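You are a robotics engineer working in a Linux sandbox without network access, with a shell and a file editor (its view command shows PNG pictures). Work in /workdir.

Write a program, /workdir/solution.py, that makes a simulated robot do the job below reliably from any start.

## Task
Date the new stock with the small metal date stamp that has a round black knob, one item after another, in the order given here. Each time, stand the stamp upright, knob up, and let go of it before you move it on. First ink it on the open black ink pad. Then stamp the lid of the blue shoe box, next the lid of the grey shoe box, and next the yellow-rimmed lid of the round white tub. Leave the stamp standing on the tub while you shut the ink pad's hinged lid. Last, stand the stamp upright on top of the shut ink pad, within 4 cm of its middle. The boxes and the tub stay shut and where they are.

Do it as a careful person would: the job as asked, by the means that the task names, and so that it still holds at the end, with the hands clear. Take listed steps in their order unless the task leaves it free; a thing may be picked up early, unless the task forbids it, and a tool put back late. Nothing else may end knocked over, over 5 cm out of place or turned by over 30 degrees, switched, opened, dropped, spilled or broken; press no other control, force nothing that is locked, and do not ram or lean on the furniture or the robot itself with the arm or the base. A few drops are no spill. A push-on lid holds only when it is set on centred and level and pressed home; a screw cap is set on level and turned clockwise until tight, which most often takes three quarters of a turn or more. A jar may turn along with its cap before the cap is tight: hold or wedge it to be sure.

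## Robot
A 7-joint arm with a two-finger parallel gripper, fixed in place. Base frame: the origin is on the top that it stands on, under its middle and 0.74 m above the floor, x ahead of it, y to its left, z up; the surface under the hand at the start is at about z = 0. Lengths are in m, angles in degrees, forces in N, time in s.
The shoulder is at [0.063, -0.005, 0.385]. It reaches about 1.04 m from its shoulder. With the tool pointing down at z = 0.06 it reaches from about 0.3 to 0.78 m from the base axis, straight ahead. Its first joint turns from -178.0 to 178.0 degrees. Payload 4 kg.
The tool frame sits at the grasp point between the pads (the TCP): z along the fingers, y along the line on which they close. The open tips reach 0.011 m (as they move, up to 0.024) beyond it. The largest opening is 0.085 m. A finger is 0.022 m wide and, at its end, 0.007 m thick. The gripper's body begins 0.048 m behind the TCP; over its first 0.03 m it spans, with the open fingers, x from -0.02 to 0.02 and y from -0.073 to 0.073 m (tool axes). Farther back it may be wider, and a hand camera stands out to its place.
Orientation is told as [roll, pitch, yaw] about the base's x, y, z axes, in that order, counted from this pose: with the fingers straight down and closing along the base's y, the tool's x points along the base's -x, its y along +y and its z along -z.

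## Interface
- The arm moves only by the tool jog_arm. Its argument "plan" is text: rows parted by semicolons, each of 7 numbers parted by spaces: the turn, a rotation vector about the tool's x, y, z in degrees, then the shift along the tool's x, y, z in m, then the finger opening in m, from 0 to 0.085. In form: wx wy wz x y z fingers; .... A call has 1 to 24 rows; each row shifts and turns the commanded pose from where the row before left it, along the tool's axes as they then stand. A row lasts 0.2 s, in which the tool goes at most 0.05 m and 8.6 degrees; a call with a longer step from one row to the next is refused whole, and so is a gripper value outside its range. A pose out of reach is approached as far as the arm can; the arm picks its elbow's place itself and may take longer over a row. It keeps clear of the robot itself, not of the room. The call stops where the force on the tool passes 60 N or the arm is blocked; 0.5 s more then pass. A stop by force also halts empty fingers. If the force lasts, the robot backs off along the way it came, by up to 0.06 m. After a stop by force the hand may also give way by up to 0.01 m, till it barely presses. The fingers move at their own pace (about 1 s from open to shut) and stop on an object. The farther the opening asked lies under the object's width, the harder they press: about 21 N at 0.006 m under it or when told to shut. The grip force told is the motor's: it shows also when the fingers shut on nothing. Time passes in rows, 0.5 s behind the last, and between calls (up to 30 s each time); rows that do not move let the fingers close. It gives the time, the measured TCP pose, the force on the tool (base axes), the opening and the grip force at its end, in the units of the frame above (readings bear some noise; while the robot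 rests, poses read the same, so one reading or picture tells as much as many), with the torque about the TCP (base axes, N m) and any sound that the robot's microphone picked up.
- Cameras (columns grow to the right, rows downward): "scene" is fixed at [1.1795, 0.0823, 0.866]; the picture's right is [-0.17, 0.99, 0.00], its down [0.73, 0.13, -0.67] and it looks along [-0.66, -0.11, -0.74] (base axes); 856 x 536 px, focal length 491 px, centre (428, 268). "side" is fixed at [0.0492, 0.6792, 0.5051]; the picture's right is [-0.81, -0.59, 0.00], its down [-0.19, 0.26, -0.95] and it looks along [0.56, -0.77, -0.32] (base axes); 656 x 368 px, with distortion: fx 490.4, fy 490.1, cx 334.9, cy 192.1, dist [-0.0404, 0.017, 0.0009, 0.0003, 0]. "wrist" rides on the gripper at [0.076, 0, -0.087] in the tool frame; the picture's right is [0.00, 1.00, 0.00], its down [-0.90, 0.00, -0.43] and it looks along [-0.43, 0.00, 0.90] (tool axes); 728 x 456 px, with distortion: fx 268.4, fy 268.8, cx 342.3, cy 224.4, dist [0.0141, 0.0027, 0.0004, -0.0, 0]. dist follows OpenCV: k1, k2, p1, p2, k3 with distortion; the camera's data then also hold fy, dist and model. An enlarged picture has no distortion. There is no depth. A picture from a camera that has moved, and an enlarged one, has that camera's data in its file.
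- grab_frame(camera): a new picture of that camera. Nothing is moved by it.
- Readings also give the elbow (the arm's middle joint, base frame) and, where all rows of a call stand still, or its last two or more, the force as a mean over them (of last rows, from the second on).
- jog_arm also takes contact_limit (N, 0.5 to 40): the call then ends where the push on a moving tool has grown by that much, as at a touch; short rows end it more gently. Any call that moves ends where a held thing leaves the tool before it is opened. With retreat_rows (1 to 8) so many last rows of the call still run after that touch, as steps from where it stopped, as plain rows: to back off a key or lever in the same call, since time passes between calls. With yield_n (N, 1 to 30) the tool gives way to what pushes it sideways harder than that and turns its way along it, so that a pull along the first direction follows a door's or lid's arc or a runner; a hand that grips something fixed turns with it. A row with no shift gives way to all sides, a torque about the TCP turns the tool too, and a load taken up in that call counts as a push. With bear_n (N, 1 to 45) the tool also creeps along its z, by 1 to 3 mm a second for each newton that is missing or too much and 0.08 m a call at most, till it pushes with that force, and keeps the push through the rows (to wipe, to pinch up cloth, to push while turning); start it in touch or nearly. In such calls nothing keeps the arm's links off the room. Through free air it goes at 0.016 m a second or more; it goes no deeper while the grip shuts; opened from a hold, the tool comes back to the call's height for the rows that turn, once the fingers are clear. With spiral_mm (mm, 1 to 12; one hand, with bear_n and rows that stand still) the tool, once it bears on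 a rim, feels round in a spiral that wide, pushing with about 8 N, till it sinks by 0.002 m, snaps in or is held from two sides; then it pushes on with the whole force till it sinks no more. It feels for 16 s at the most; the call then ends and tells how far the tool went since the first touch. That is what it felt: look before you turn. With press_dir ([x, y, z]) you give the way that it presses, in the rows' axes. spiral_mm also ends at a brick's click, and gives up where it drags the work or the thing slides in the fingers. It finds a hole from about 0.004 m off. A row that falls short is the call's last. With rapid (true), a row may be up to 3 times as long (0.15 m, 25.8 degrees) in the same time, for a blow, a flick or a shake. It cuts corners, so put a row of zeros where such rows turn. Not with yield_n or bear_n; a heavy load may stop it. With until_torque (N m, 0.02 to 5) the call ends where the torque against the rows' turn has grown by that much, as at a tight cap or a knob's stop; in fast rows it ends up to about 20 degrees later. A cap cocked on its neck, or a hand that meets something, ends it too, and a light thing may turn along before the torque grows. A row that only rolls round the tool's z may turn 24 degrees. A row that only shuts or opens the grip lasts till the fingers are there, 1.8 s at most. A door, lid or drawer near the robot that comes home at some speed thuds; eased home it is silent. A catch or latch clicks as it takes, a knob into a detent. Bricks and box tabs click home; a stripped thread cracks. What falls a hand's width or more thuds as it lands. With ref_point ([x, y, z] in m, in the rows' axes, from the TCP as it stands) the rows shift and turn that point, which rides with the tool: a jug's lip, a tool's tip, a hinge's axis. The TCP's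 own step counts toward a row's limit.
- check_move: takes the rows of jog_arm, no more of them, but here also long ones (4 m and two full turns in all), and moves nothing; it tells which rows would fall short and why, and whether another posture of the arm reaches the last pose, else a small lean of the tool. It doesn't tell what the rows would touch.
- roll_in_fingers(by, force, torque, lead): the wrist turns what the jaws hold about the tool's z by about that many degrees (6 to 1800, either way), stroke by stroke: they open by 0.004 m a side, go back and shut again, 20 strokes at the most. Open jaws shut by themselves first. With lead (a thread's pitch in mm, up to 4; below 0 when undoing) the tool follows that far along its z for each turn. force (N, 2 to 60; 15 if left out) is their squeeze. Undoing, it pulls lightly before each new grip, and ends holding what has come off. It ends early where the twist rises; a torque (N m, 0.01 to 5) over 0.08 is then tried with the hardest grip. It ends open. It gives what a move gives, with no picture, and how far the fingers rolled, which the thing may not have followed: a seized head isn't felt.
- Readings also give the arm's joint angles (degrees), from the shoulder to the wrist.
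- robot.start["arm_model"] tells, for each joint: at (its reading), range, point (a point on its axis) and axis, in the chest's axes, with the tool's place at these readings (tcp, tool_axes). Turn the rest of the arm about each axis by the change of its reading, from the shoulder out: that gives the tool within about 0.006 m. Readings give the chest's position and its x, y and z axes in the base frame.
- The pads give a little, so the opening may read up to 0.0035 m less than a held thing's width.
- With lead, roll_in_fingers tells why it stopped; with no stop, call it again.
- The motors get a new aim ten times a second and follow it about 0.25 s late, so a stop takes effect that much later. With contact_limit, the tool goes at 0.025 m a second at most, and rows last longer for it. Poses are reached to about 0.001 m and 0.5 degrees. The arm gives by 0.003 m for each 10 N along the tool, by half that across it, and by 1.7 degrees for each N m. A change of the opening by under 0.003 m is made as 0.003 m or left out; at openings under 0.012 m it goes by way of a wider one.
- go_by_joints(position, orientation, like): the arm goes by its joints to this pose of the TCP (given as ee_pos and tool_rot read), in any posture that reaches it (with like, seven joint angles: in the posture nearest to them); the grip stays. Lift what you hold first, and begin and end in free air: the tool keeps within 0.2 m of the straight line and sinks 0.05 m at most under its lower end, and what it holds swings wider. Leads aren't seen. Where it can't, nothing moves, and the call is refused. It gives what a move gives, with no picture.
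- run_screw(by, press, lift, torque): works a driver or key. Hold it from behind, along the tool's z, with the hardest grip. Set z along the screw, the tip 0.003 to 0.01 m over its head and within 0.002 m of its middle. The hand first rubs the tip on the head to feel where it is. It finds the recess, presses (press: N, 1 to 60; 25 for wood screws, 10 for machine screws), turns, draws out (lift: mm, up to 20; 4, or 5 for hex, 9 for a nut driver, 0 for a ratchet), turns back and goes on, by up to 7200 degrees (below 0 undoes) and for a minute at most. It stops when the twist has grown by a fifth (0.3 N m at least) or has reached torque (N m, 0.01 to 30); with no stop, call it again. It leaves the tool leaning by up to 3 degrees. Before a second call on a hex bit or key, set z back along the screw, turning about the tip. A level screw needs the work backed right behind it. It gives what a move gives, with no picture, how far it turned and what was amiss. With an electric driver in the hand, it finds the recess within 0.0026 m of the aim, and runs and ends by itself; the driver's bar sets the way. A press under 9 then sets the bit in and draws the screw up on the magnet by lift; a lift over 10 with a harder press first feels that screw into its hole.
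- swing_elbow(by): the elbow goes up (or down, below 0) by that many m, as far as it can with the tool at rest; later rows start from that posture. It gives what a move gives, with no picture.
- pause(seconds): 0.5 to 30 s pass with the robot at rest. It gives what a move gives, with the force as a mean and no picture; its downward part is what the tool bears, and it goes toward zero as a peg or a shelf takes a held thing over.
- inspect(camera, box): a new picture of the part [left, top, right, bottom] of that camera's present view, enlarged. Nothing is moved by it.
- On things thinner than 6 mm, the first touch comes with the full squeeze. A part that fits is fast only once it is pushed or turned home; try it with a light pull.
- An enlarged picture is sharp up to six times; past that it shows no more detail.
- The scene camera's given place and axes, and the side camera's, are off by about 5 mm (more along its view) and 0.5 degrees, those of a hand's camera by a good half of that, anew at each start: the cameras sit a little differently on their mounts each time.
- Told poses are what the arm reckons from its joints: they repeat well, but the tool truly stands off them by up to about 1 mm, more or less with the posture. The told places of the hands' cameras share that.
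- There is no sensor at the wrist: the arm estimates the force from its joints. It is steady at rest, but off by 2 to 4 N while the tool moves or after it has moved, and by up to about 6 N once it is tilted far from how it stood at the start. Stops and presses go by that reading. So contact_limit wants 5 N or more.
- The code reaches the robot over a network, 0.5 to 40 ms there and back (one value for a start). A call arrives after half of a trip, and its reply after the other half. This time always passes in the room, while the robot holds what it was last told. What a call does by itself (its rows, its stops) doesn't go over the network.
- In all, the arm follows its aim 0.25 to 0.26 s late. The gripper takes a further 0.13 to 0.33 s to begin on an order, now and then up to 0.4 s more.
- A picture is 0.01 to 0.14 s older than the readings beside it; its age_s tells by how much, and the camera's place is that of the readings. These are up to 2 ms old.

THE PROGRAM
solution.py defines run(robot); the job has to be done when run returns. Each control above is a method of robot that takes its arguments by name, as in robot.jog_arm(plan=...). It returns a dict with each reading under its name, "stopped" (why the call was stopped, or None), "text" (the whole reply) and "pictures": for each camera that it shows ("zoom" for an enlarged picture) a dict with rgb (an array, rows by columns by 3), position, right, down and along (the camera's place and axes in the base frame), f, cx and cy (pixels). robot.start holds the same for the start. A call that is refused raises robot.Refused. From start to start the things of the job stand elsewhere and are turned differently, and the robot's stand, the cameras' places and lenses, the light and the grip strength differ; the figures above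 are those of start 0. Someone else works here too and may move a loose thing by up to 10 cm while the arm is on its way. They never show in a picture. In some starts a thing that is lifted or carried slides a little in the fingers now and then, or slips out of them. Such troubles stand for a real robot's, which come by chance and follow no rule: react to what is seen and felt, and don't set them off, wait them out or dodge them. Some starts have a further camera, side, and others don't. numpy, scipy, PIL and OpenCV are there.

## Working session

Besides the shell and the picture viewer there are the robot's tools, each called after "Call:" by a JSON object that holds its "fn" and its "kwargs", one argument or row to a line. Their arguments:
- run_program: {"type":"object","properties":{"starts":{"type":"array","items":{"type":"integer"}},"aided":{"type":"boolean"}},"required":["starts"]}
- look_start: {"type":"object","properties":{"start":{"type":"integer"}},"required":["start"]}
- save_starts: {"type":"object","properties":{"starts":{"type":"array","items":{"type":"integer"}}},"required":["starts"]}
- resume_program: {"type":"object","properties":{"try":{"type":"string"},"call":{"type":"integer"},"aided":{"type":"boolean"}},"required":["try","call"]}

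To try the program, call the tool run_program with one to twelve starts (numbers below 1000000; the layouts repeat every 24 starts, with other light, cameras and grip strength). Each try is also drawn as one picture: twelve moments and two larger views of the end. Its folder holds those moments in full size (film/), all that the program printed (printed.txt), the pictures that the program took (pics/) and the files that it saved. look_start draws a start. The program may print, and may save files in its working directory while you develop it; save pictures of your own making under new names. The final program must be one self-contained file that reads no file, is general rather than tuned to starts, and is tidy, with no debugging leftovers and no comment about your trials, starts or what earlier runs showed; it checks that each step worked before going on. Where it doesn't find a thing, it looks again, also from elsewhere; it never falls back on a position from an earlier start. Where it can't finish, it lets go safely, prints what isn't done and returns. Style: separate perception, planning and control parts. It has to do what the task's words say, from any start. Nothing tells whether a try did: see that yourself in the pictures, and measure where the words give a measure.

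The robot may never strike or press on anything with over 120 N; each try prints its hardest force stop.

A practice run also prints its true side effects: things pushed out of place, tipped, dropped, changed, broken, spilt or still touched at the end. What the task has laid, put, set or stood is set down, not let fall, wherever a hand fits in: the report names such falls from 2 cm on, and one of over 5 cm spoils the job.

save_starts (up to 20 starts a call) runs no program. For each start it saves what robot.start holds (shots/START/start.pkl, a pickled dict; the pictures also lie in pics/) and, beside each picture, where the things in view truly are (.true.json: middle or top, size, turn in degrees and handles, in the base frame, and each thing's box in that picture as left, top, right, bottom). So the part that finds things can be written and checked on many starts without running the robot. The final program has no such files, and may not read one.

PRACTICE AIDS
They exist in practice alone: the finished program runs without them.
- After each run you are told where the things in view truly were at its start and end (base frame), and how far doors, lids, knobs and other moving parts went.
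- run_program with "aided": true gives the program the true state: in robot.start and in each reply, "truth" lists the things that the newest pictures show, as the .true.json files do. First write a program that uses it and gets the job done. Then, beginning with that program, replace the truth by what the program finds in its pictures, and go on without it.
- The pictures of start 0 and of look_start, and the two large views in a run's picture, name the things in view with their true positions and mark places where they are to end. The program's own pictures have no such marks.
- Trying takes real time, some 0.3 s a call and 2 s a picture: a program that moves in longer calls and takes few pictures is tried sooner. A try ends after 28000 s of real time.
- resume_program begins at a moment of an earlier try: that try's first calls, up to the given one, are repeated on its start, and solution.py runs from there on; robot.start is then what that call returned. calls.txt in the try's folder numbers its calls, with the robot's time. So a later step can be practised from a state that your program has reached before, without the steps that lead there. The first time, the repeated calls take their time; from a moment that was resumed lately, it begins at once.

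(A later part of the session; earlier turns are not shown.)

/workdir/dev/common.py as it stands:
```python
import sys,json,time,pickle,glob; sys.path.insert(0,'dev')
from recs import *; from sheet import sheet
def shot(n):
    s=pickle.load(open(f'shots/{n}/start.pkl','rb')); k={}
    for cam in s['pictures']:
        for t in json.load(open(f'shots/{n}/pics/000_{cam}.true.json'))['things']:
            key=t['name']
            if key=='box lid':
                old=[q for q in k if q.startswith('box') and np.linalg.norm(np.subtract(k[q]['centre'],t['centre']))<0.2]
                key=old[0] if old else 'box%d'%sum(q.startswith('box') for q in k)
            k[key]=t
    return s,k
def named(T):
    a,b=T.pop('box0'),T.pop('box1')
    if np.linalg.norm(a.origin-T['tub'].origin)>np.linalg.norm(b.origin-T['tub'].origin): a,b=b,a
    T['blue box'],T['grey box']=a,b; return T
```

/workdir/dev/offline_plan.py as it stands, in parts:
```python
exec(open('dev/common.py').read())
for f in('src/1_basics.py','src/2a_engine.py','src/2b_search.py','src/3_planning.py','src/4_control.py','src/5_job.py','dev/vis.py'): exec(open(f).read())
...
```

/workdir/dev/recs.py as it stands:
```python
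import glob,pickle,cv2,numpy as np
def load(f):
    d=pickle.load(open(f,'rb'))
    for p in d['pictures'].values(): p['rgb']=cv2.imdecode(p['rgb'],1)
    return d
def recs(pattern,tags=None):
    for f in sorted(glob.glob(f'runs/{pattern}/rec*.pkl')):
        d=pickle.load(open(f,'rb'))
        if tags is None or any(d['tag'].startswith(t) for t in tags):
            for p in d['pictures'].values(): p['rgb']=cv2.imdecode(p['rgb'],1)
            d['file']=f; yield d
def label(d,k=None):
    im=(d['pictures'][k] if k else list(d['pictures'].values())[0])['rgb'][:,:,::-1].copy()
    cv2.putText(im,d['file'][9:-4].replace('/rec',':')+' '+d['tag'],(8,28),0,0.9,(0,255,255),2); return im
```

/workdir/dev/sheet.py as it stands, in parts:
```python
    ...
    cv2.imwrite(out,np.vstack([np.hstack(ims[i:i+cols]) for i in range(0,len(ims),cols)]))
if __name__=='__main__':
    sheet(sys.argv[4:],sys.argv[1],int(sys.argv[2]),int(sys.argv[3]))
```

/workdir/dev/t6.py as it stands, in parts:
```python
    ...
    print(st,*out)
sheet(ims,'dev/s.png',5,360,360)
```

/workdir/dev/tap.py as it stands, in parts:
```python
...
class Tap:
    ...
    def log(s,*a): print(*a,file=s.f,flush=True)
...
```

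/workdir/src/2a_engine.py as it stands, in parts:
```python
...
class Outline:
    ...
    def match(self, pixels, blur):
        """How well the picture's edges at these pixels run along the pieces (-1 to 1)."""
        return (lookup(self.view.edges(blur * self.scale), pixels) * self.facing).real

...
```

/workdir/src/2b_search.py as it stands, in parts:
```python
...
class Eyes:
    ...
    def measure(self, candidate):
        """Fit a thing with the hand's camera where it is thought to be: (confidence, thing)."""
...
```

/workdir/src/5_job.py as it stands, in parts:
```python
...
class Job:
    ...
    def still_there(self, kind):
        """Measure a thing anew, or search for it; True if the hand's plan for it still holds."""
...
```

View /workdir/runs/007_start1/film.png

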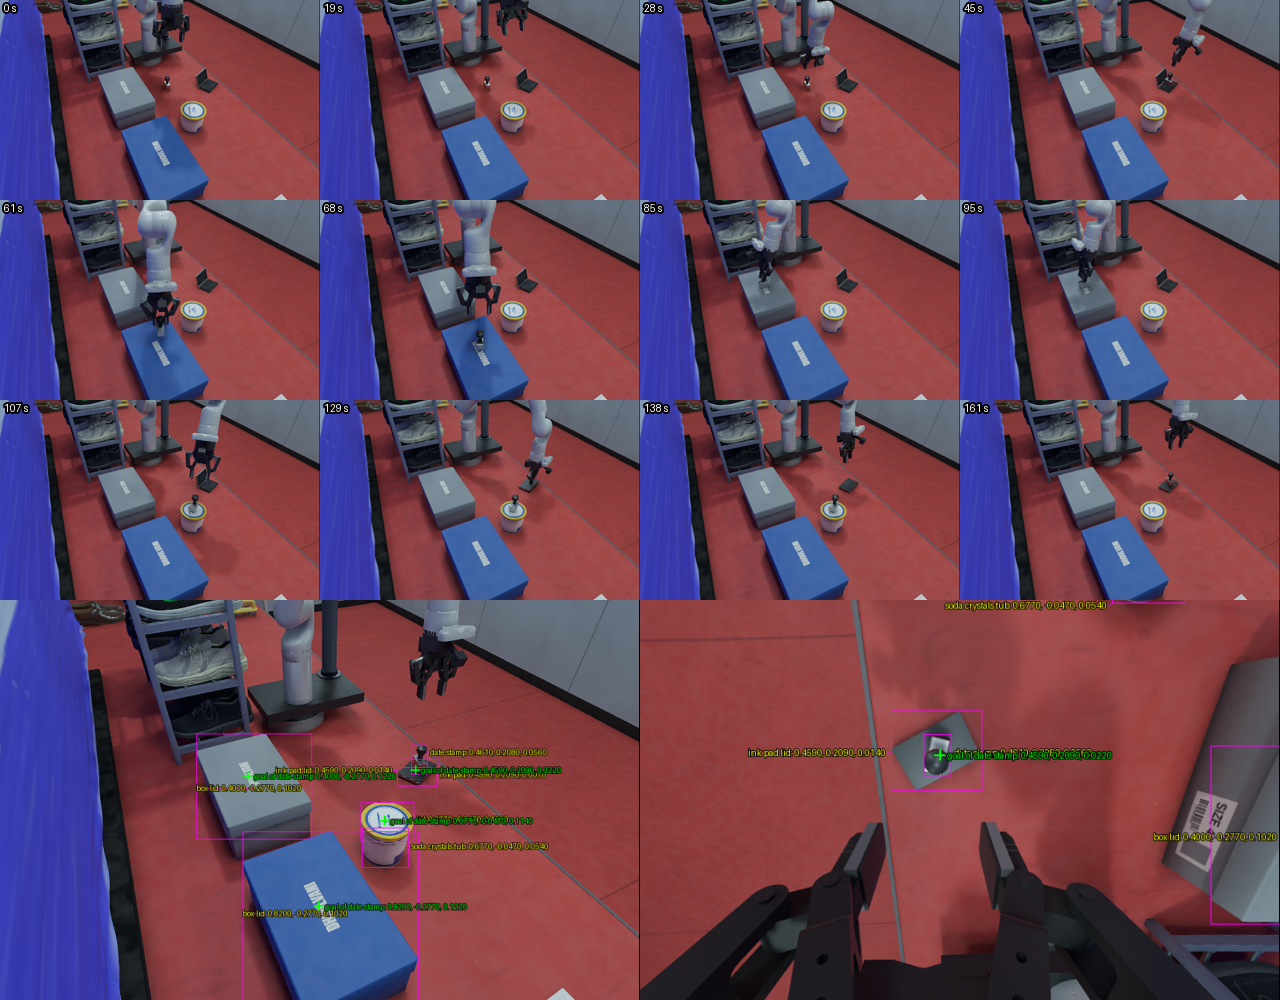

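Call:
{"fn": "run_program", "kwargs": {
  "starts": [2,3,4,5,6,7,8,9],
  "aided": true
}}

```text
start 2: the program ran to its end; ended at 171 s after 129 calls; force stops 0; side effects: none; picture: runs/008_start2/film.png
truly, at the start (base frame, m): date stamp middle [0.411, 0.31, 0.041], turned -179.0 degrees; ink pad middle [0.438, 0.469, 0.007], turned -167.0 degrees; box lid middle [0.729, 0.418, 0.102], turned -135.0 degrees; box lid middle [0.432, 0.121, 0.102], turned -135.0 degrees; lid middle [0.702, 0.678, 0.106], turned -57.0 degrees; ink pad lid middle [0.45, 0.416, 0.04], turned to 110.1 degrees (shut 0.0, open 180.0)
truly, at the end (base frame, m): date stamp middle [0.439, 0.467, 0.056], turned 152.0 degrees; ink pad middle [0.438, 0.469, 0.007], turned -167.0 degrees; box lid middle [0.729, 0.418, 0.102], turned -135.0 degrees; box lid middle [0.432, 0.121, 0.102], turned -135.0 degrees; lid middle [0.702, 0.678, 0.106], turned -57.0 degrees; ink pad lid middle [0.438, 0.469, 0.014], turned to -0.0 degrees (shut 0.0, open 180.0); shoe box middle [0.432, 0.121, 0.058], turned -135.0 degrees; shoe box middle [0.729, 0.418, 0.058], turned -135.0 degrees; soda crystals tub middle [0.702, 0.678, 0.054], turned -57.0 degrees
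truly, parts that move: ink pad lid turns from 0 (shut) to 180 (open) degrees: 110.1 at the start, -0 to 110.1 on the way, -0 at the end
NOTE 100 136.3 ['heard: thud', "stopped in row 11: the force on the tool changed by as much as was asked; the commanded pose now lies on the row's line, as far along as the tool got"]
calls 129 pics 36 clock 171.0 cpu 26 {'take_stamp': 6, 'put_stamp': 5, 'drag_stamp': 0, 'find': 0, 'shut_pad': 2, 'go_home': 1}

start 3: the program ran to its end; ended at 201 s after 153 calls; force stops 0; side effects: none; picture: runs/008_start3/film.png
truly, at the start (base frame, m): date stamp middle [0.344, 0.186, 0.041], turned 44.0 degrees; ink pad middle [0.454, -0.007, 0.007], turned -152.0 degrees; box lid middle [0.77, -0.271, 0.102], turned 180.0 degrees; box lid middle [0.35, -0.271, 0.102], turned 180.0 degrees; lid middle [0.874, 0.107, 0.106], turned -64.0 degrees; ink pad lid middle [0.479, -0.055, 0.04], turned to 110.1 degrees (shut 0.0, open 180.0); shoe box middle [0.35, -0.271, 0.058], turned 180.0 degrees; trail shoe middle [-0.019, -0.338, 0.278], turned -89.0 degrees; green-striped trainer middle [-0.018, -0.33, 0.447], turned -90.0 degrees; mesh trainer middle [-0.029, -0.338, 0.101], turned -89.0 degrees; knit trainer middle [-0.029, -0.345, 0.623], turned -88.0 degrees
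truly, at the end (base frame, m): date stamp middle [0.453, -0.008, 0.056], turned 81.0 degrees; ink pad middle [0.454, -0.007, 0.007], turned -152.0 degrees; box lid middle [0.77, -0.271, 0.102], turned 180.0 degrees; box lid middle [0.35, -0.271, 0.102], turned 180.0 degrees; lid middle [0.874, 0.107, 0.106], turned -64.0 degrees; ink pad lid middle [0.454, -0.007, 0.014], turned to -0.0 degrees (shut 0.0, open 180.0); shoe box middle [0.35, -0.271, 0.058], turned 180.0 degrees
truly, parts that move: ink pad lid turns from 0 (shut) to 180 (open) degrees: 110.1 at the start, -0 to 110.1 on the way, -0 at the end
NOTE 144 187.8 ['the upper arm leant on something, up to 24 N']
calls 153 pics 50 clock 200.6 cpu 29 {'take_stamp': 6, 'put_stamp': 5, 'drag_stamp': 0, 'find': 1, 'shut_pad': 4, 'go_home': 1}

start 4: the program ran to its end; ended at 321 s after 245 calls; force stops 0; side effects: none; picture: runs/008_start4/film.png
truly, at the start (base frame, m): date stamp middle [0.331, 0.026, 0.041], turned 80.0 degrees; ink pad middle [0.663, 0.068, 0.007], turned 24.0 degrees; box lid middle [0.82, -0.291, 0.102], turned -180.0 degrees; box lid middle [0.4, -0.291, 0.102], turned -180.0 degrees; lid middle [0.958, -0.027, 0.106], turned 14.0 degrees; ink pad lid middle [0.641, 0.118, 0.04], turned to 110.1 degrees (shut 0.0, open 180.0)
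truly, at the end (base frame, m): date stamp middle [0.662, 0.068, 0.056], turned -169.0 degrees; ink pad middle [0.663, 0.068, 0.007], turned 24.0 degrees; box lid middle [0.82, -0.292, 0.102], turned -180.0 degrees; box lid middle [0.4, -0.291, 0.102], turned 180.0 degrees; lid middle [0.958, -0.027, 0.106], turned 14.0 degrees; ink pad lid middle [0.663, 0.068, 0.014], turned to -0.0 degrees (shut 0.0, open 180.0); soda crystals tub middle [0.958, -0.027, 0.054], turned 14.0 degrees; shoe box middle [0.4, -0.291, 0.058], turned 180.0 degrees; shoe box middle [0.82, -0.292, 0.058], turned -180.0 degrees
truly, parts that move: ink pad lid turns from 0 (shut) to 180 (open) degrees: 110.1 at the start, -0 to 110.1 on the way, -0 at the end
NOTE 39 63.7 ['heard: thud', 'stopped in row 14: the held thing left the tool; the commanded pose is now the measured one']
SETBACK 39 63.7 travel_for the stamp has left the fingers
NOTE 62 103.5 ['the upper arm leant on something, up to 31 N', 'hardest press of base, trunk or arm so far: 31 N']
NOTE 63 106.3 ['out of reach, approached as far as the arm can: row 1', 'the upper arm leant on something, up to 28 N', 'hardest press of base, trunk or arm so far: 31 N']
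NOTE 146 199.8 ['heard: thud', 'hardest press of base, trunk or arm so far: 31 N', "stopped in row 14: the force on the tool changed by as much as was asked; the commanded pose now lies on the row's line, as far alo
calls 245 pics 78 clock 320.9 cpu 42 {'take_stamp': 6, 'put_stamp': 8, 'drag_stamp': 0, 'find': 4, 'shut_pad': 6, 'go_home': 1}

start 5: the program ran to its end; ended at 269 s after 192 calls; force stops 0; side effects: none; picture: runs/008_start5/film.png
truly, at the start (base frame, m): date stamp middle [0.346, 0.077, 0.041], turned -125.0 degrees; ink pad middle [0.846, 0.073, 0.007], turned 26.0 degrees; box lid middle [0.97, -0.22, 0.102], turned 180.0 degrees; box lid middle [0.55, -0.22, 0.102], turned 180.0 degrees; lid middle [1.053, 0.021, 0.106], turned -178.0 degrees; ink pad lid middle [0.822, 0.122, 0.04], turned to 110.1 degrees (shut 0.0, open 180.0); green-striped trainer middle [0.182, -0.331, 0.447], turned -90.0 degrees; shoe box middle [0.55, -0.22, 0.058], turned 180.0 degrees
truly, at the end (base frame, m): date stamp middle [0.848, 0.069, 0.056], turned 33.0 degrees; ink pad middle [0.846, 0.073, 0.007], turned 26.0 degrees; box lid middle [0.97, -0.22, 0.102], turned 180.0 degrees; box lid middle [0.55, -0.22, 0.102], turned 180.0 degrees; lid middle [1.053, 0.021, 0.106], turned -178.0 degrees; ink pad lid middle [0.846, 0.073, 0.014], turned to -0.0 degrees (shut 0.0, open 180.0); soda crystals tub middle [1.053, 0.021, 0.054], turned -178.0 degrees; shoe box middle [0.55, -0.22, 0.058], turned 180.0 degrees; shoe box middle [0.97, -0.22, 0.058], turned 180.0 degrees
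truly, parts that move: ink pad lid turns from 0 (shut) to 180 (open) degrees: 110.1 at the start, -0 to 110.2 on the way, -0 at the end
SETBACK 53 90.8 set_down the hand was stopped on its way
NOTE 130 192.1 ['heard: thud', "stopped in row 15: the force on the tool changed by as much as was asked; the commanded pose now lies on the row's line, as far along as the tool got"]
NOTE 170 240.2 ['out of reach, approached as far as the arm can: row 5 (row 5: joint 5 at its end (1 is at the shoulder); short by 0.007 m and 0.0 degrees)', 'the upper arm leant on something, up to 26 N', 'stops so
SETBACK 170 240.2 travel_for the hand was stopped on its way
NOTE 176 243.9 ['the upper arm leant on something, up to 21 N', 'stops so far: 1']
NOTE 177 246.4 ['out of reach, approached as far as the arm can: row 1', 'the upper arm leant on something, up to 10 N', 'stops so far: 1']
calls 192 pics 45 clock 268.8 cpu 28 {'take_stamp': 7, 'put_stamp': 7, 'drag_stamp': 0, 'find': 0, 'shut_pad': 3, 'go_home': 1}

start 6: the program ran to its end; ended at 303 s after 324 calls; force stops 0; side effects: none; picture: runs/008_start6/film.png
truly, at the start (base frame, m): date stamp middle [0.326, 0.24, 0.041], turned -114.0 degrees; ink pad middle [0.52, 0.215, 0.007], turned 164.0 degrees; box lid middle [0.82, -0.047, 0.102], turned 180.0 degrees; box lid middle [0.4, -0.047, 0.102], turned 180.0 degrees; lid middle [0.673, 0.187, 0.106], turned 69.0 degrees; ink pad lid middle [0.505, 0.162, 0.04], turned to 110.1 degrees (shut 0.0, open 180.0)
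truly, at the end (base frame, m): date stamp middle [0.672, 0.186, 0.151], turned 161.0 degrees; ink pad middle [0.52, 0.215, 0.007], turned 164.0 degrees; box lid middle [0.82, -0.047, 0.102], turned 180.0 degrees; box lid middle [0.4, -0.047, 0.102], turned 180.0 degrees; lid middle [0.673, 0.187, 0.106], turned 69.0 degrees; ink pad lid middle [0.505, 0.162, 0.04], turned to 110.1 degrees (shut 0.0, open 180.0); soda crystals tub middle [0.673, 0.187, 0.054], turned 69.0 degrees; shoe box middle [0.4, -0.047, 0.058], turned 180.0 degrees; shoe box middle [0.82, -0.047, 0.058], turned 180.0 degrees
truly, parts that move: ink pad lid turns from 0 (shut) to 180 (open) degrees: 110.1 at the start, 110.1 to 110.1 on the way, 110.1 at the end
Not done: shut the ink pad, stand the stamp on the shut pad (it did not work out).
calls 324 pics 143 clock 303.0 cpu 68 {'take_stamp': 4, 'put_stamp': 4, 'drag_stamp': 0, 'find': 0, 'shut_pad': 30, 'go_home': 1}

start 7: the program ran to its end; ended at 412 s after 321 calls; force stops 0; side effects: none; picture: runs/008_start7/film.png
truly, at the start (base frame, m): date stamp middle [0.564, 0.419, 0.041], turned -131.0 degrees; ink pad middle [0.552, 0.07, 0.007], turned -3.0 degrees; box lid middle [0.294, -0.17, 0.102], turned 90.0 degrees; box lid middle [0.294, 0.25, 0.102], turned 90.0 degrees; lid middle [0.481, -0.089, 0.106], turned -23.0 degrees; ink pad lid middle [0.555, 0.124, 0.04], turned to 110.1 degrees (shut 0.0, open 180.0); green-striped trainer middle [0.07, 0.618, 0.447], turned 180.0 degrees; shoe box middle [0.294, 0.25, 0.058], turned 90.0 degrees; trail shoe middle [0.062, 0.619, 0.278], turned -179.0 degrees; green-striped trainer middle [0.069, 0.731, 0.446], turned 179.0 degrees; knit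 trainer middle [0.055, 0.628, 0.623], turned -178.0 degrees; trail shoe middle [0.06, 0.731, 0.277], turned 179.0 degrees; mesh trainer middle [0.062, 0.629, 0.101], turned -179.0 degrees
truly, at the end (base frame, m): date stamp middle [0.552, 0.07, 0.056], turned 138.0 degrees; ink pad middle [0.552, 0.07, 0.007], turned -3.0 degrees; box lid middle [0.294, -0.17, 0.102], turned 90.0 degrees; box lid middle [0.294, 0.25, 0.102], turned 90.0 degrees; lid middle [0.481, -0.089, 0.106], turned -23.0 degrees; ink pad lid middle [0.552, 0.07, 0.014], turned to -0.0 degrees (shut 0.0, open 180.0); soda crystals tub middle [0.481, -0.089, 0.054], turned -23.0 degrees; shoe box middle [0.294, 0.25, 0.058], turned 90.0 degrees; shoe box middle [0.294, -0.17, 0.058], turned 90.0 degrees
truly, parts that move: ink pad lid turns from 0 (shut) to 180 (open) degrees: 110.1 at the start, -0 to 110.1 on the way, -0 at the end
NOTE 111 155.0 ['heard: thud', "stopped in row 13: the force on the tool changed by as much as was asked; the commanded pose now lies on the row's line, as far along as the tool got"]
calls 321 pics 80 clock 412.4 cpu 40 {'take_stamp': 6, 'put_stamp': 5, 'drag_stamp': 0, 'find': 0, 'shut_pad': 13, 'go_home': 1}

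start 8: the program ran to its end; ended at 214 s after 158 calls; force stops 0; side effects: none; picture: runs/008_start8/film.png
truly, at the start (base frame, m): date stamp middle [0.353, 0.17, 0.041], turned 125.0 degrees; ink pad middle [0.613, 0.08, 0.007], turned -47.0 degrees; box lid middle [0.87, -0.116, 0.102], turned 180.0 degrees; box lid middle [0.45, -0.116, 0.102], turned 180.0 degrees; lid middle [0.964, 0.131, 0.106], turned 42.0 degrees; ink pad lid middle [0.653, 0.117, 0.04], turned to 110.1 degrees (shut 0.0, open 180.0); shoe box middle [0.45, -0.116, 0.058], turned 180.0 degrees; green-striped trainer middle [0.082, -0.331, 0.447], turned -90.0 degrees; trail shoe middle [0.081, -0.338, 0.278], turned -89.0 degrees
truly, at the end (base frame, m): date stamp middle [0.612, 0.083, 0.054], turned 174.0 degrees; ink pad middle [0.613, 0.08, 0.007], turned -47.0 degrees; box lid middle [0.87, -0.116, 0.102], turned 180.0 degrees; box lid middle [0.45, -0.116, 0.102], turned 180.0 degrees; lid middle [0.964, 0.131, 0.106], turned 42.0 degrees; ink pad lid middle [0.654, 0.118, 0.039], turned to 113.3 degrees (shut 0.0, open 180.0); shoe box middle [0.45, -0.116, 0.058], turned 180.0 degrees; shoe box middle [0.87, -0.116, 0.058], turned 180.0 degrees
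truly, parts that move: ink pad lid turns from 0 (shut) to 180 (open) degrees: 110.1 at the start, 110.1 to 113.3 on the way, 113.3 at the end
SETBACK 49 76.9 travel_for there is no way to reach it
calls 158 pics 47 clock 214.5 cpu 34 {'take_stamp': 6, 'put_stamp': 7, 'drag_stamp': 0, 'find': 0, 'shut_pad': 4, 'go_home': 2}

start 9: the program ran to its end; ended at 190 s after 155 calls; force stops 0; side effects: none; picture: runs/008_start9/film.png
truly, at the start (base frame, m): date stamp middle [0.356, 0.154, 0.041], turned 137.0 degrees; ink pad middle [0.645, 0.058, 0.007], turned -102.0 degrees; box lid middle [0.82, -0.128, 0.102], turned 180.0 degrees; box lid middle [0.4, -0.128, 0.102], turned 180.0 degrees; lid middle [0.862, 0.121, 0.106], turned 81.0 degrees; ink pad lid middle [0.698, 0.046, 0.04], turned to 110.1 degrees (shut 0.0, open 180.0); shoe box middle [0.4, -0.128, 0.058], turned 180.0 degrees
truly, at the end (base frame, m): date stamp middle [0.645, 0.057, 0.056], turned 172.0 degrees; ink pad middle [0.645, 0.058, 0.007], turned -102.0 degrees; box lid middle [0.82, -0.128, 0.102], turned 180.0 degrees; box lid middle [0.4, -0.128, 0.102], turned 180.0 degrees; lid middle [0.862, 0.121, 0.106], turned 81.0 degrees; ink pad lid middle [0.645, 0.058, 0.014], turned to -0.0 degrees (shut 0.0, open 180.0); soda crystals tub middle [0.862, 0.121, 0.054], turned 81.0 degrees; shoe box middle [0.4, -0.128, 0.058], turned 180.0 degrees; shoe box middle [0.82, -0.128, 0.058], turned 180.0 degrees
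truly, parts that move: ink pad lid turns from 0 (shut) to 180 (open) degrees: 110.1 at the start, -0 to 110.1 on the way, -0 at the end
SETBACK 125 159.7 travel_for there is no way to reach it
calls 155 pics 54 clock 190.2 cpu 35 {'take_stamp': 5, 'put_stamp': 5, 'drag_stamp': 0, 'find': 1, 'shut_pad': 5, 'go_home': 2}
```

```bash
cd /workdir; cat > dev/lg.sh <<'EOF'
# usage: lg.sh run start-pattern nlines
grep -v -E '^      (Blue|Grey|Tub|Stamp|Pad)|<< review|grab_frame|<< sight|<< still_there.*True|<< discover' runs/$1/log.txt | awk -v p="$2" 'index($0,p){f=1} f' | sed -e 's/stopped in row [0-9]*: the force on the tool changed.*/TOUCH/' -e 's/, /,/g' | cut -c1-${W:-230} | head -${3:-60}
EOF
for s in 6 7 8; do echo "=== $s"; bash dev/lg.sh 008_start$s ">> shut_pad" 200 | grep -E 'measure|still|find|>> shut|candid|examine' | head -24; done
```

```text
=== 6
>> shut_pad()
<< measure(Pad([0.52,0.215,0.0] yaw 164 lid 107)) -> [0.808,Pad([0.52,0.211,0.0] yaw 164 lid 106 ERR [0,-4] tyaw 164.0 tlid 110.1)]  0.4s
<< measure_lid() -> None Pad([0.52,0.211,0.0] yaw 164 lid 105 ERR [0,-4] tyaw 164.0 tlid 110.1) 0.2s
<< measure(Pad([0.52,0.211,0.0] yaw 164 lid 105)) -> [0.784,Pad([0.52,0.216,0.0] yaw 164 lid 109 ERR [0,1] tyaw 164.0 tlid 110.1)]  0.5s
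<< still_there(Pad) -> False  0.5s
>> shut_pad()
<< measure(Pad([0.52,0.216,0.0] yaw 164 lid 109)) -> [0.801,Pad([0.52,0.211,0.0] yaw 164 lid 106 ERR [0,-4] tyaw 164.0 tlid 110.1)]  0.4s
<< measure_lid() -> None Pad([0.52,0.211,0.0] yaw 164 lid 105 ERR [0,-4] tyaw 164.0 tlid 110.1) 0.2s
<< measure(Pad([0.52,0.211,0.0] yaw 164 lid 105)) -> [0.786,Pad([0.52,0.216,0.0] yaw 164 lid 109 ERR [0,1] tyaw 164.0 tlid 110.1)]  0.5s
<< still_there(Pad) -> False  0.5s
>> shut_pad()
<< measure(Pad([0.52,0.216,0.0] yaw 164 lid 109)) -> [0.801,Pad([0.52,0.211,0.0] yaw 164 lid 106 ERR [0,-4] tyaw 164.0 tlid 110.1)]  0.5s
<< measure_lid() -> None Pad([0.52,0.211,0.0] yaw 164 lid 105 ERR [0,-4] tyaw 164.0 tlid 110.1) 0.2s
<< measure(Pad([0.52,0.211,0.0] yaw 164 lid 105)) -> [0.787,Pad([0.52,0.216,0.0] yaw 164 lid 109 ERR [0,1] tyaw 164.0 tlid 110.1)]  0.4s
<< still_there(Pad) -> False  0.4s
>> shut_pad()
<< measure(Pad([0.52,0.216,0.0] yaw 164 lid 109)) -> [0.798,Pad([0.52,0.211,0.0] yaw 164 lid 105 ERR [0,-4] tyaw 164.0 tlid 110.1)]  0.4s
<< measure_lid() -> None Pad([0.52,0.211,0.0] yaw 164 lid 105 ERR [0,-4] tyaw 164.0 tlid 110.1) 0.2s
<< measure(Pad([0.52,0.211,0.0] yaw 164 lid 105)) -> [0.785,Pad([0.52,0.216,0.0] yaw 164 lid 109 ERR [0,1] tyaw 164.0 tlid 110.1)]  0.4s
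<< still_there(Pad) -> False  0.4s
>> shut_pad()
<< measure(Pad([0.52,0.216,0.0] yaw 164 lid 109)) -> [0.806,Pad([0.52,0.211,0.0] yaw 164 lid 106 ERR [0,-4] tyaw 164.0 tlid 110.1)]  0.4s
<< measure_lid() -> None Pad([0.519,0.211,0.0] yaw 164 lid 105 ERR [-1,-4] tyaw 164.0 tlid 110.1) 0.2s
<< measure(Pad([0.519,0.211,0.0] yaw 164 lid 105)) -> [0.784,Pad([0.52,0.216,0.0] yaw 164 lid 109 ERR [0,1] tyaw 164.0 tlid 110.1)]  0.4s
=== 7
>> shut_pad()
<< measure(Pad([0.551,0.069,0.0] yaw -4 lid 108)) -> [0.789,Pad([0.55,0.07,0.0] yaw -4 lid 107 ERR [-2,0] tyaw -3.0 tlid 110.1)]  0.5s
<< measure_lid() -> None Pad([0.551,0.07,0.0] yaw -4 lid 108 ERR [-1,0] tyaw -3.0 tlid 110.1) 0.2s
<< measure(Pad([0.551,0.07,0.0] yaw -4 lid 108)) -> [0.741,Pad([0.551,0.073,0.0] yaw -5 lid 107 ERR [-1,3] tyaw -3.0 tlid 110.1)]  0.5s
>> shut_pad()
<< measure(Pad([0.551,0.073,0.0] yaw -5 lid 0)) -> [0.760,Pad([0.551,0.069,0.0] yaw -4 lid 0 ERR [-1,-1] tyaw -3.0 tlid -0.0)]  0.3s
<< measure_lid() -> None Pad([0.549,0.067,0.0] yaw -4 lid 20 ERR [-3,-3] tyaw -3.0 tlid -0.0) 0.2s
<< measure(Pad([0.549,0.067,0.0] yaw -4 lid 20)) -> [0.752,Pad([0.55,0.069,0.0] yaw -4 lid 0 ERR [-2,-1] tyaw -3.0 tlid -0.0)]  0.4s
>> shut_pad()
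<< measure(Pad([0.55,0.069,0.0] yaw -4 lid 0)) -> [0.769,Pad([0.551,0.068,0.0] yaw -4 lid 0 ERR [-1,-2] tyaw -3.0 tlid -0.0)]  0.2s
<< measure_lid() -> None Pad([0.549,0.067,0.0] yaw -4 lid 18 ERR [-3,-3] tyaw -3.0 tlid -0.0) 0.2s
<< measure(Pad([0.549,0.067,0.0] yaw -4 lid 18)) -> [0.756,Pad([0.55,0.069,0.0] yaw -4 lid 0 ERR [-2,-1] tyaw -3.0 tlid -0.0)]  0.4s
>> shut_pad()
<< measure(Pad([0.55,0.069,0.0] yaw -4 lid 0)) -> [0.672,Pad([0.551,0.069,0.0] yaw -4 lid 0 ERR [-1,-1] tyaw -3.0 tlid -0.0)]  0.2s
<< measure_lid() -> None Pad([0.549,0.067,0.0] yaw -4 lid 19 ERR [-3,-3] tyaw -3.0 tlid -0.0) 0.2s
<< measure(Pad([0.549,0.067,0.0] yaw -4 lid 19)) -> [0.758,Pad([0.55,0.069,0.0] yaw -4 lid 0 ERR [-2,-1] tyaw -3.0 tlid -0.0)]  0.3s
>> shut_pad()
<< measure(Pad([0.55,0.069,0.0] yaw -4 lid 0)) -> [0.767,Pad([0.551,0.069,0.0] yaw -4 lid 0 ERR [-1,-1] tyaw -3.0 tlid -0.0)]  0.2s
<< measure_lid() -> None Pad([0.549,0.067,0.0] yaw -4 lid 19 ERR [-3,-3] tyaw -3.0 tlid -0.0) 0.2s
<< measure(Pad([0.549,0.067,0.0] yaw -4 lid 19)) -> [0.757,Pad([0.55,0.069,0.0] yaw -4 lid 0 ERR [-2,-1] tyaw -3.0 tlid -0.0)]  0.3s
>> shut_pad()
<< measure(Pad([0.55,0.069,0.0] yaw -4 lid 0)) -> [0.766,Pad([0.551,0.069,0.0] yaw -3 lid 0 ERR [-1,-1] tyaw -3.0 tlid -0.0)]  0.2s
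<< measure_lid() -> None Pad([0.549,0.067,0.0] yaw -4 lid 20 ERR [-3,-3] tyaw -3.0 tlid -0.0) 0.2s
<< measure(Pad([0.549,0.067,0.0] yaw -4 lid 20)) -> [0.758,Pad([0.55,0.069,0.0] yaw -4 lid 0 ERR [-2,-1] tyaw -3.0 tlid -0.0)]  0.3s
=== 8
>> shut_pad()
<< measure(Pad([0.614,0.08,0.0] yaw 134 lid 79)) -> [0.636,Pad([0.642,0.104,0.0] yaw -46 lid 78 ERR [29,24] tyaw -47.0 tlid 110.3)]  0.3s
<< measure_lid() -> None Pad([0.642,0.104,0.0] yaw -46 lid 79 ERR [29,24] tyaw -47.0 tlid 110.3) 0.2s
<< measure(Pad([0.642,0.104,0.0] yaw -46 lid 79)) -> [0.631,Pad([0.615,0.076,0.0] yaw -47 lid 69 ERR [2,-4] tyaw -47.0 tlid 110.3)]  0.4s
<< still_there(Pad) -> False  0.4s
>> shut_pad()
<< measure(Pad([0.615,0.076,0.0] yaw -47 lid 69)) -> [0.557,Pad([0.617,0.081,0.0] yaw 134 lid 79 ERR [4,1] tyaw -47.0 tlid 110.3)]  0.3s
<< measure_lid() -> None Pad([0.617,0.082,0.0] yaw 134 lid 26 ERR [4,2] tyaw -47.0 tlid 110.3) 0.2s
<< measure(Pad([0.617,0.082,0.0] yaw 134 lid 26)) -> [0.651,Pad([0.617,0.081,0.0] yaw 133 lid 17 ERR [4,1] tyaw -47.0 tlid 110.3)]  0.4s
>> shut_pad()
<< measure(Pad([0.617,0.081,0.0] yaw 133 lid 0)) -> [0.686,Pad([0.616,0.079,0.0] yaw 132 lid 0 ERR [3,-1] tyaw -47.0 tlid 113.2)]  0.2s
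<< measure_lid() -> None Pad([0.616,0.078,0.0] yaw 131 lid 8 ERR [3,-2] tyaw -47.0 tlid 113.2) 0.2s
<< measure(Pad([0.616,0.078,0.0] yaw 131 lid 8)) -> [0.740,Pad([0.617,0.079,0.0] yaw 133 lid 0 ERR [4,-1] tyaw -47.0 tlid 113.2)]  0.3s
>> shut_pad()
<< measure(Pad([0.617,0.079,0.0] yaw 133 lid 0)) -> [0.611,Pad([0.615,0.079,0.0] yaw 132 lid 0 ERR [2,-1] tyaw -47.0 tlid 113.2)]  0.2s
<< measure_lid() -> None Pad([0.615,0.078,0.0] yaw 131 lid 0 ERR [2,-2] tyaw -47.0 tlid 113.2) 0.2s
<< measure(Stamp([0.965,0.127,0.111] yaw -166 tilt 0 dir -65)) -> [0.709,Stamp([0.965,0.127,0.111] yaw -164 tilt 0 dir -63 ERR [2,-1,0] tyaw -167.0 ttilt 0)]  0.7s
<< measure(Pad([0.615,0.078,0.0] yaw 131 lid 0)) -> [0.653,Pad([0.614,0.081,0.0] yaw 131 lid 0 ERR [1,1] tyaw -47.0 tlid 113.2)]  0.3s
<< measure(Stamp([0.614,0.081,0.016] yaw 176 tilt 0 dir -84)) -> [0.546,Stamp([0.613,0.082,0.016] yaw 176 tilt 0 dir -84 ERR [1,-1,2] tyaw 174.0 ttilt 0)]  0.7s
```

```bash
cd /workdir; for s in 3 4 9; do echo "=== $s"; bash dev/lg.sh 008_start$s ">> shut_pad" 200 | grep -E 'measure|still|find|>> shut|candid|examine|RAISED' | head -30; done
```

```text
=== 3
>> shut_pad()
<< measure(Pad([0.456,-0.012,0.0] yaw -152 lid 108)) -> [0.796,Pad([0.461,-0.012,0.0] yaw -153 lid 105 ERR [7,-5] tyaw -152.0 tlid 110.1)]  0.5s
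<< measure_lid() -> None Pad([0.461,-0.012,0.0] yaw -153 lid 105 ERR [7,-5] tyaw -152.0 tlid 110.1) 0.2s
<< measure(Pad([0.461,-0.012,0.0] yaw -153 lid 105)) -> [0.699,Pad([0.457,-0.011,0.0] yaw -152 lid 110 ERR [3,-4] tyaw -152.0 tlid 110.1)]  0.4s
<< still_there(Pad) -> False  0.4s
>> shut_pad()
<< measure(Pad([0.457,-0.011,0.0] yaw -152 lid 110)) -> [0.796,Pad([0.462,-0.012,0.0] yaw -153 lid 105 ERR [8,-5] tyaw -152.0 tlid 110.1)]  0.5s
<< measure_lid() -> None Pad([0.462,-0.012,0.0] yaw -153 lid 105 ERR [8,-5] tyaw -152.0 tlid 110.1) 0.2s
<< measure(Pad([0.462,-0.012,0.0] yaw -153 lid 105)) -> [0.793,Pad([0.457,-0.01,0.0] yaw -152 lid 110 ERR [3,-3] tyaw -152.0 tlid 110.1)]  0.4s
<< still_there(Pad) -> False  0.4s
>> shut_pad()
<< measure(Pad([0.457,-0.01,0.0] yaw -152 lid 110)) -> [0.792,Pad([0.462,-0.012,0.0] yaw -153 lid 106 ERR [8,-5] tyaw -152.0 tlid 110.1)]  0.4s
<< measure_lid() -> None Pad([0.462,-0.012,0.0] yaw -153 lid 105 ERR [8,-5] tyaw -152.0 tlid 110.1) 0.2s
<< measure(Pad([0.462,-0.012,0.0] yaw -153 lid 105)) -> [0.801,Pad([0.457,-0.011,0.0] yaw -152 lid 110 ERR [3,-4] tyaw -152.0 tlid 110.1)]  0.4s
>> shut_pad()
<< measure(Pad([0.457,-0.011,0.0] yaw -152 lid 0)) -> [0.144,Pad([0.459,-0.008,0.0] yaw -152 lid 0 ERR [5,-1] tyaw -152.0 tlid -0.0)]  0.3s
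<< candidates(Pad([0.457,-0.011,0.0] yaw -152 lid 0),[..]) -> []  0.1s
>> find(Pad([0.457,-0.011,0.0] yaw -152 lid 0))
<< candidates(Pad([0.457,-0.011,0.0] yaw -152 lid 0),[..,..,..],6) -> [[0.743,Pad([0.451,-0.023,0.0] yaw -152 lid 1 ERR [-3,-16] tyaw -152.0 tlid -0.0)],[0.704,Pad([0.456,0.004,0.0] yaw 28 lid 0 ERR [2,11] tyaw -152.0 tlid -0.0)],
>> examine(Pad([0.451,-0.023,0.0] yaw -152 lid 1))
<< measure(Pad([0.451,-0.023,0.0] yaw -152 lid 1)) -> [0.145,Pad([0.459,-0.008,0.0] yaw -152 lid 0 ERR [5,-1] tyaw -152.0 tlid -0.0)]  0.4s
<< measure(Pad([0.451,-0.023,0.0] yaw -152 lid 1)) -> [0.819,Pad([0.457,-0.01,0.0] yaw -152 lid 1 ERR [3,-3] tyaw -152.0 tlid -0.0)]  0.3s
<< examine -> [0.819,Pad([0.457,-0.01,0.0] yaw -152 lid 1 ERR [3,-3] tyaw -152.0 tlid -0.0)]  0.7s
<< find -> None  2.9s
<< measure_lid() -> None Pad([0.457,-0.01,0.0] yaw -152 lid 0 ERR [3,-3] tyaw -152.0 tlid -0.0) 0.2s
<< measure(Stamp([0.879,0.107,0.111] yaw 39 tilt 0 dir -123)) -> [0.569,Stamp([0.879,0.108,0.111] yaw 39 tilt 0 dir -124 ERR [4,1,0] tyaw 40.0 ttilt 0)]  0.4s
<< measure(Pad([0.457,-0.01,0.0] yaw -152 lid 0)) -> [0.538,Pad([0.455,-0.006,0.0] yaw -152 lid 1 ERR [1,1] tyaw -152.0 tlid -0.0)]  0.4s
<< measure(Stamp([0.455,-0.006,0.016] yaw 80 tilt 0 dir 71)) -> [0.539,Stamp([0.455,-0.007,0.016] yaw 81 tilt 0 dir 73 ERR [2,1,0] tyaw 81.0 ttilt 0)]  0.7s
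=== 4
>> shut_pad()
<< measure(Pad([0.662,0.071,0.0] yaw 25 lid 104)) -> [0.776,Pad([0.661,0.073,0.0] yaw 23 lid 104 ERR [-2,5] tyaw 24.0 tlid 110.1)]  0.4s
<< measure_lid() -> None Pad([0.661,0.073,0.0] yaw 23 lid 104 ERR [-2,5] tyaw 24.0 tlid 110.1) 0.2s
<< measure(Pad([0.661,0.073,0.0] yaw 23 lid 104)) -> [0.752,Pad([0.663,0.07,0.0] yaw 23 lid 109 ERR [0,2] tyaw 24.0 tlid 110.1)]  0.4s
>> shut_pad()
<< measure(Pad([0.663,0.07,0.0] yaw 23 lid 0)) -> [0.778,Pad([0.664,0.068,0.0] yaw 23 lid 0 ERR [1,0] tyaw 24.0 tlid -0.0)]  0.2s
<< measure_lid() -> None Pad([0.664,0.067,0.0] yaw 23 lid 16 ERR [1,-1] tyaw 24.0 tlid -0.0) 0.2s
<< measure(Pad([0.664,0.067,0.0] yaw 23 lid 16)) -> [0.569,Pad([0.663,0.068,0.0] yaw 23 lid 0 ERR [0,0] tyaw 24.0 tlid -0.0)]  0.3s
>> shut_pad()
<< measure(Pad([0.663,0.068,0.0] yaw 23 lid 0)) -> [0.577,Pad([0.664,0.068,0.0] yaw 23 lid 0 ERR [1,0] tyaw 24.0 tlid -0.0)]  0.2s
<< measure_lid() -> None Pad([0.664,0.068,0.0] yaw 23 lid 81 ERR [1,0] tyaw 24.0 tlid -0.0) 0.2s
<< measure(Pad([0.664,0.068,0.0] yaw 23 lid 81)) -> [0.572,Pad([0.663,0.065,0.0] yaw 23 lid 88 ERR [0,-3] tyaw 24.0 tlid -0.0)]  0.5s
>> shut_pad()
<< measure(Pad([0.663,0.065,0.0] yaw 23 lid 0)) -> [0.770,Pad([0.664,0.068,0.0] yaw -157 lid 0 ERR [1,0] tyaw 24.0 tlid -0.0)]  0.3s
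<< measure_lid() -> None Pad([0.662,0.069,0.0] yaw -156 lid 19 ERR [-1,1] tyaw 24.0 tlid -0.0) 0.2s
<< measure(Pad([0.662,0.069,0.0] yaw -156 lid 19)) -> [0.563,Pad([0.663,0.068,0.0] yaw -157 lid 0 ERR [0,0] tyaw 24.0 tlid -0.0)]  0.3s
>> shut_pad()
<< measure(Pad([0.663,0.068,0.0] yaw -157 lid 0)) -> [0.684,Pad([0.664,0.068,0.0] yaw -157 lid 0 ERR [1,0] tyaw 24.0 tlid -0.0)]  0.3s
<< measure_lid() -> None Pad([0.664,0.068,0.0] yaw -157 lid 87 ERR [1,0] tyaw 24.0 tlid -0.0) 0.2s
<< measure(Pad([0.664,0.068,0.0] yaw -157 lid 87)) -> [0.392,Pad([0.666,0.072,0.0] yaw -155 lid 83 ERR [3,4] tyaw 24.0 tlid -0.0)]  0.5s
<< candidates(Pad([0.664,0.068,0.0] yaw -157 lid 87),[..]) -> [[0.369,Pad([0.662,0.07,0.0] yaw 23 lid 86 ERR [-1,2] tyaw 24.0 tlid -0.0)]]  0.2s
<< measure(Pad([0.662,0.07,0.0] yaw 23 lid 86)) -> [0.376,Pad([0.662,0.07,0.0] yaw 23 lid 86 ERR [-1,2] tyaw 24.0 tlid -0.0)]  0.5s
>> find(Pad([0.664,0.068,0.0] yaw -157 lid 87))
<< candidates(Pad([0.664,0.068,0.0] yaw -157 lid 87),[..,..,..],6) -> [[0.555,Pad([0.664,0.069,0.0] yaw -157 lid 84 ERR [1,1] tyaw 24.0 tlid -0.0)],[0.473,Pad([0.653,0.079,0.0] yaw -153 lid 74 ERR [-10,11] tyaw 24.0 tlid -0.0)],[0
>> examine(Pad([0.664,0.069,0.0] yaw -157 lid 84))
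<< measure(Pad([0.664,0.069,0.0] yaw -157 lid 84)) -> [0.410,Pad([0.664,0.068,0.0] yaw -157 lid 83 ERR [1,0] tyaw 24.0 tlid -0.0)]  0.4s
<< measure(Pad([0.664,0.068,0.0] yaw -157 lid 83)) -> [0.503,Pad([0.663,0.067,0.0] yaw -157 lid 79 ERR [0,-1] tyaw 24.0 tlid -0.0)]  0.4s
<< measure(Pad([0.663,0.067,0.0] yaw -157 lid 79)) -> [0.541,Pad([0.667,0.07,0.0] yaw -157 lid 87 ERR [4,2] tyaw 24.0 tlid -0.0)]  0.5s
<< examine -> [0.541,Pad([0.667,0.07,0.0] yaw -157 lid 87 ERR [4,2] tyaw 24.0 tlid -0.0)]  1.5s
<< find -> None  4.1s
=== 9
>> shut_pad()
<< measure(Pad([0.654,0.056,0.0] yaw -102 lid 103)) -> [0.796,Pad([0.652,0.056,0.0] yaw -102 lid 104 ERR [7,-2] tyaw -102.0 tlid 110.1)]  0.4s
<< measure_lid() -> None Pad([0.652,0.056,0.0] yaw -102 lid 104 ERR [7,-2] tyaw -102.0 tlid 110.1) 0.2s
<< measure(Pad([0.652,0.056,0.0] yaw -102 lid 104)) -> [0.379,Pad([0.649,0.057,0.0] yaw -103 lid 110 ERR [4,-1] tyaw -102.0 tlid 110.1)]  0.5s
<< candidates(Pad([0.652,0.056,0.0] yaw -102 lid 104),[..]) -> [[0.307,Pad([0.651,0.044,0.0] yaw -100 lid 107 ERR [6,-14] tyaw -102.0 tlid 110.1)]]  0.2s
<< measure(Pad([0.651,0.044,0.0] yaw -100 lid 107)) -> [0.361,Pad([0.649,0.053,0.0] yaw -103 lid 109 ERR [4,-5] tyaw -102.0 tlid 110.1)]  0.4s
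>> find(Pad([0.652,0.056,0.0] yaw -102 lid 104))
<< candidates(Pad([0.652,0.056,0.0] yaw -102 lid 104),[..,..,..],6) -> [[0.777,Pad([0.652,0.055,0.0] yaw -102 lid 104 ERR [7,-3] tyaw -102.0 tlid 110.1)],[0.668,Pad([0.651,0.051,0.0] yaw -101 lid 109 ERR [6,-7] tyaw -102.0 tlid 11
>> examine(Pad([0.652,0.055,0.0] yaw -102 lid 104))
<< measure(Pad([0.652,0.055,0.0] yaw -102 lid 104)) -> [0.795,Pad([0.652,0.056,0.0] yaw -102 lid 104 ERR [7,-2] tyaw -102.0 tlid 110.1)]  0.4s
<< examine -> [0.795,Pad([0.652,0.056,0.0] yaw -102 lid 104 ERR [7,-2] tyaw -102.0 tlid 110.1)]  0.5s
<< find -> None  4.3s
<< still_there(Pad) -> False  5.4s
>> shut_pad()
<< measure(Pad([0.652,0.056,0.0] yaw -102 lid 104)) -> [0.800,Pad([0.652,0.056,0.0] yaw -102 lid 104 ERR [7,-2] tyaw -102.0 tlid 110.1)]  0.4s
<< measure_lid() -> None Pad([0.652,0.056,0.0] yaw -102 lid 104 ERR [7,-2] tyaw -102.0 tlid 110.1) 0.2s
<< measure(Pad([0.652,0.056,0.0] yaw -102 lid 104)) -> [0.400,Pad([0.648,0.058,0.0] yaw -102 lid 110 ERR [3,0] tyaw -102.0 tlid 110.1)]  0.4s
<< candidates(Pad([0.652,0.056,0.0] yaw -102 lid 104),[..]) -> [[0.503,Pad([0.649,0.058,0.0] yaw -102 lid 110 ERR [4,0] tyaw -102.0 tlid 110.1)],[0.327,Pad([0.773,-0.065,0.0] yaw 2 lid 105 ERR [128,-123] tyaw -102.0 tlid 110.1)]] 
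<< measure(Pad([0.649,0.058,0.0] yaw -102 lid 110)) -> [0.400,Pad([0.648,0.058,0.0] yaw -102 lid 110 ERR [3,0] tyaw -102.0 tlid 110.1)]  0.6s
<< measure(Pad([0.773,-0.065,0.0] yaw 2 lid 105)) -> [0.359,Pad([0.773,-0.064,0.0] yaw 2 lid 106 ERR [128,-122] tyaw -102.0 tlid 110.1)]  0.7s
>> shut_pad()
<< measure(Pad([0.648,0.058,0.0] yaw -102 lid 0)) -> [0.463,Pad([0.647,0.057,0.0] yaw -102 lid 0 ERR [2,-1] tyaw -102.0 tlid -0.0)]  0.4s
<< measure_lid() -> None Pad([0.647,0.057,0.0] yaw -102 lid 165 ERR [2,-1] tyaw -102.0 tlid -0.0) 0.2s
<< travel_for RAISED Setback('there is no way to reach it')
<< shut_pad RAISED Setback('there is no way to reach it')
>> shut_pad()
<< measure(Pad([0.647,0.057,0.0] yaw -102 lid 165)) -> [0.411,Pad([0.646,0.057,0.0] yaw -102 lid 164 ERR [1,-1] tyaw -102.0 tlid -0.0)]  0.5s
<< measure_lid() -> None Pad([0.644,0.056,0.0] yaw -102 lid 24 ERR [-1,-2] tyaw -102.0 tlid -0.0) 0.2s
<< measure(Pad([0.644,0.056,0.0] yaw -102 lid 24)) -> [0.550,Pad([0.647,0.058,0.0] yaw 78 lid 6 ERR [2,0] tyaw -102.0 tlid -0.0)]  0.4s
<< still_there(Pad) -> False  0.4s
```

```bash
cd /workdir; cat dev/sheet.py; cat > dev/padrecs.py <<'EOF'
exec(open('dev/common.py').read())
import re
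def pad_calls(run):
    """call numbers of the inspect pictures that were used to measure the pad"""
    out=[]; last=None
    for l in open(f'runs/{run}/log.txt'):
        m=re.match(r'\s+(\d+) (inspect|grab_frame)',l)
        if m: last=int(m.group(1))
        if l.startswith('<< measure(Pad'): out.append(last)
    return out
if __name__=='__main__':
    ims=[]
    for run in sys.argv[1:]:
        seen=[]
        for n in pad_calls(run):
            d=load(f'runs/{run}/rec{n:03d}.pkl'); key=(np.round(d['reading']['ee_pos'],1).tolist(),round(d['known']['ink pad lid']['now']/10))
            if key in seen: continue
            seen.append(key); im=list(d['pictures'].values())[0]['rgb'][:,:,::-1].copy(); im=cv2.resize(im,(300,300*im.shape[0]//im.shape[1]))
            im=cv2.copyMakeBorder(im[:300],0,max(0,300-im.shape[0]),0,0,0); cv2.putText(im,f"{run[9:]}:{n} lid {d['known']['ink pad lid']['now']}",(4,16),0,.5,(0,255,255),1); ims.append(im)
    while len(ims)%6: ims.append(0*ims[0])
    cv2.imwrite('dev/s.png',np.vstack([np.hstack(ims[i:i+6]) for i in range(0,len(ims),6)]))
EOF
python dev/padrecs.py 008_start3 008_start4 008_start8 008_start9
```

```text
import sys,cv2,numpy as np,os
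def sheet(files,out,cols=3,w=560,h=None):
    ims=[]
    for f in files:
        im=cv2.imread(f) if isinstance(f,str) else f
        hh=h or int(w*0.63)
        s=min(w/im.shape[1],hh/im.shape[0]); im=cv2.resize(im,None,fx=s,fy=s,interpolation=cv2.INTER_AREA if s<1 else cv2.INTER_CUBIC)
        c=np.zeros((hh,w,3),np.uint8); c[:im.shape[0],:im.shape[1]]=im[:hh,:w]
        if isinstance(f,str): cv2.putText(c,os.path.basename(f)[:-4],(5,16),0,0.5,(0,255,255),1)
        ims.append(c)
    while len(ims)%cols: ims.append(np.zeros_like(ims[0]))
    cv2.imwrite(out,np.vstack([np.hstack(ims[i:i+cols]) for i in range(0,len(ims),cols)]))
if __name__=='__main__':
    sheet(sys.argv[4:],sys.argv[1],int(sys.argv[2]),int(sys.argv[3]))
```

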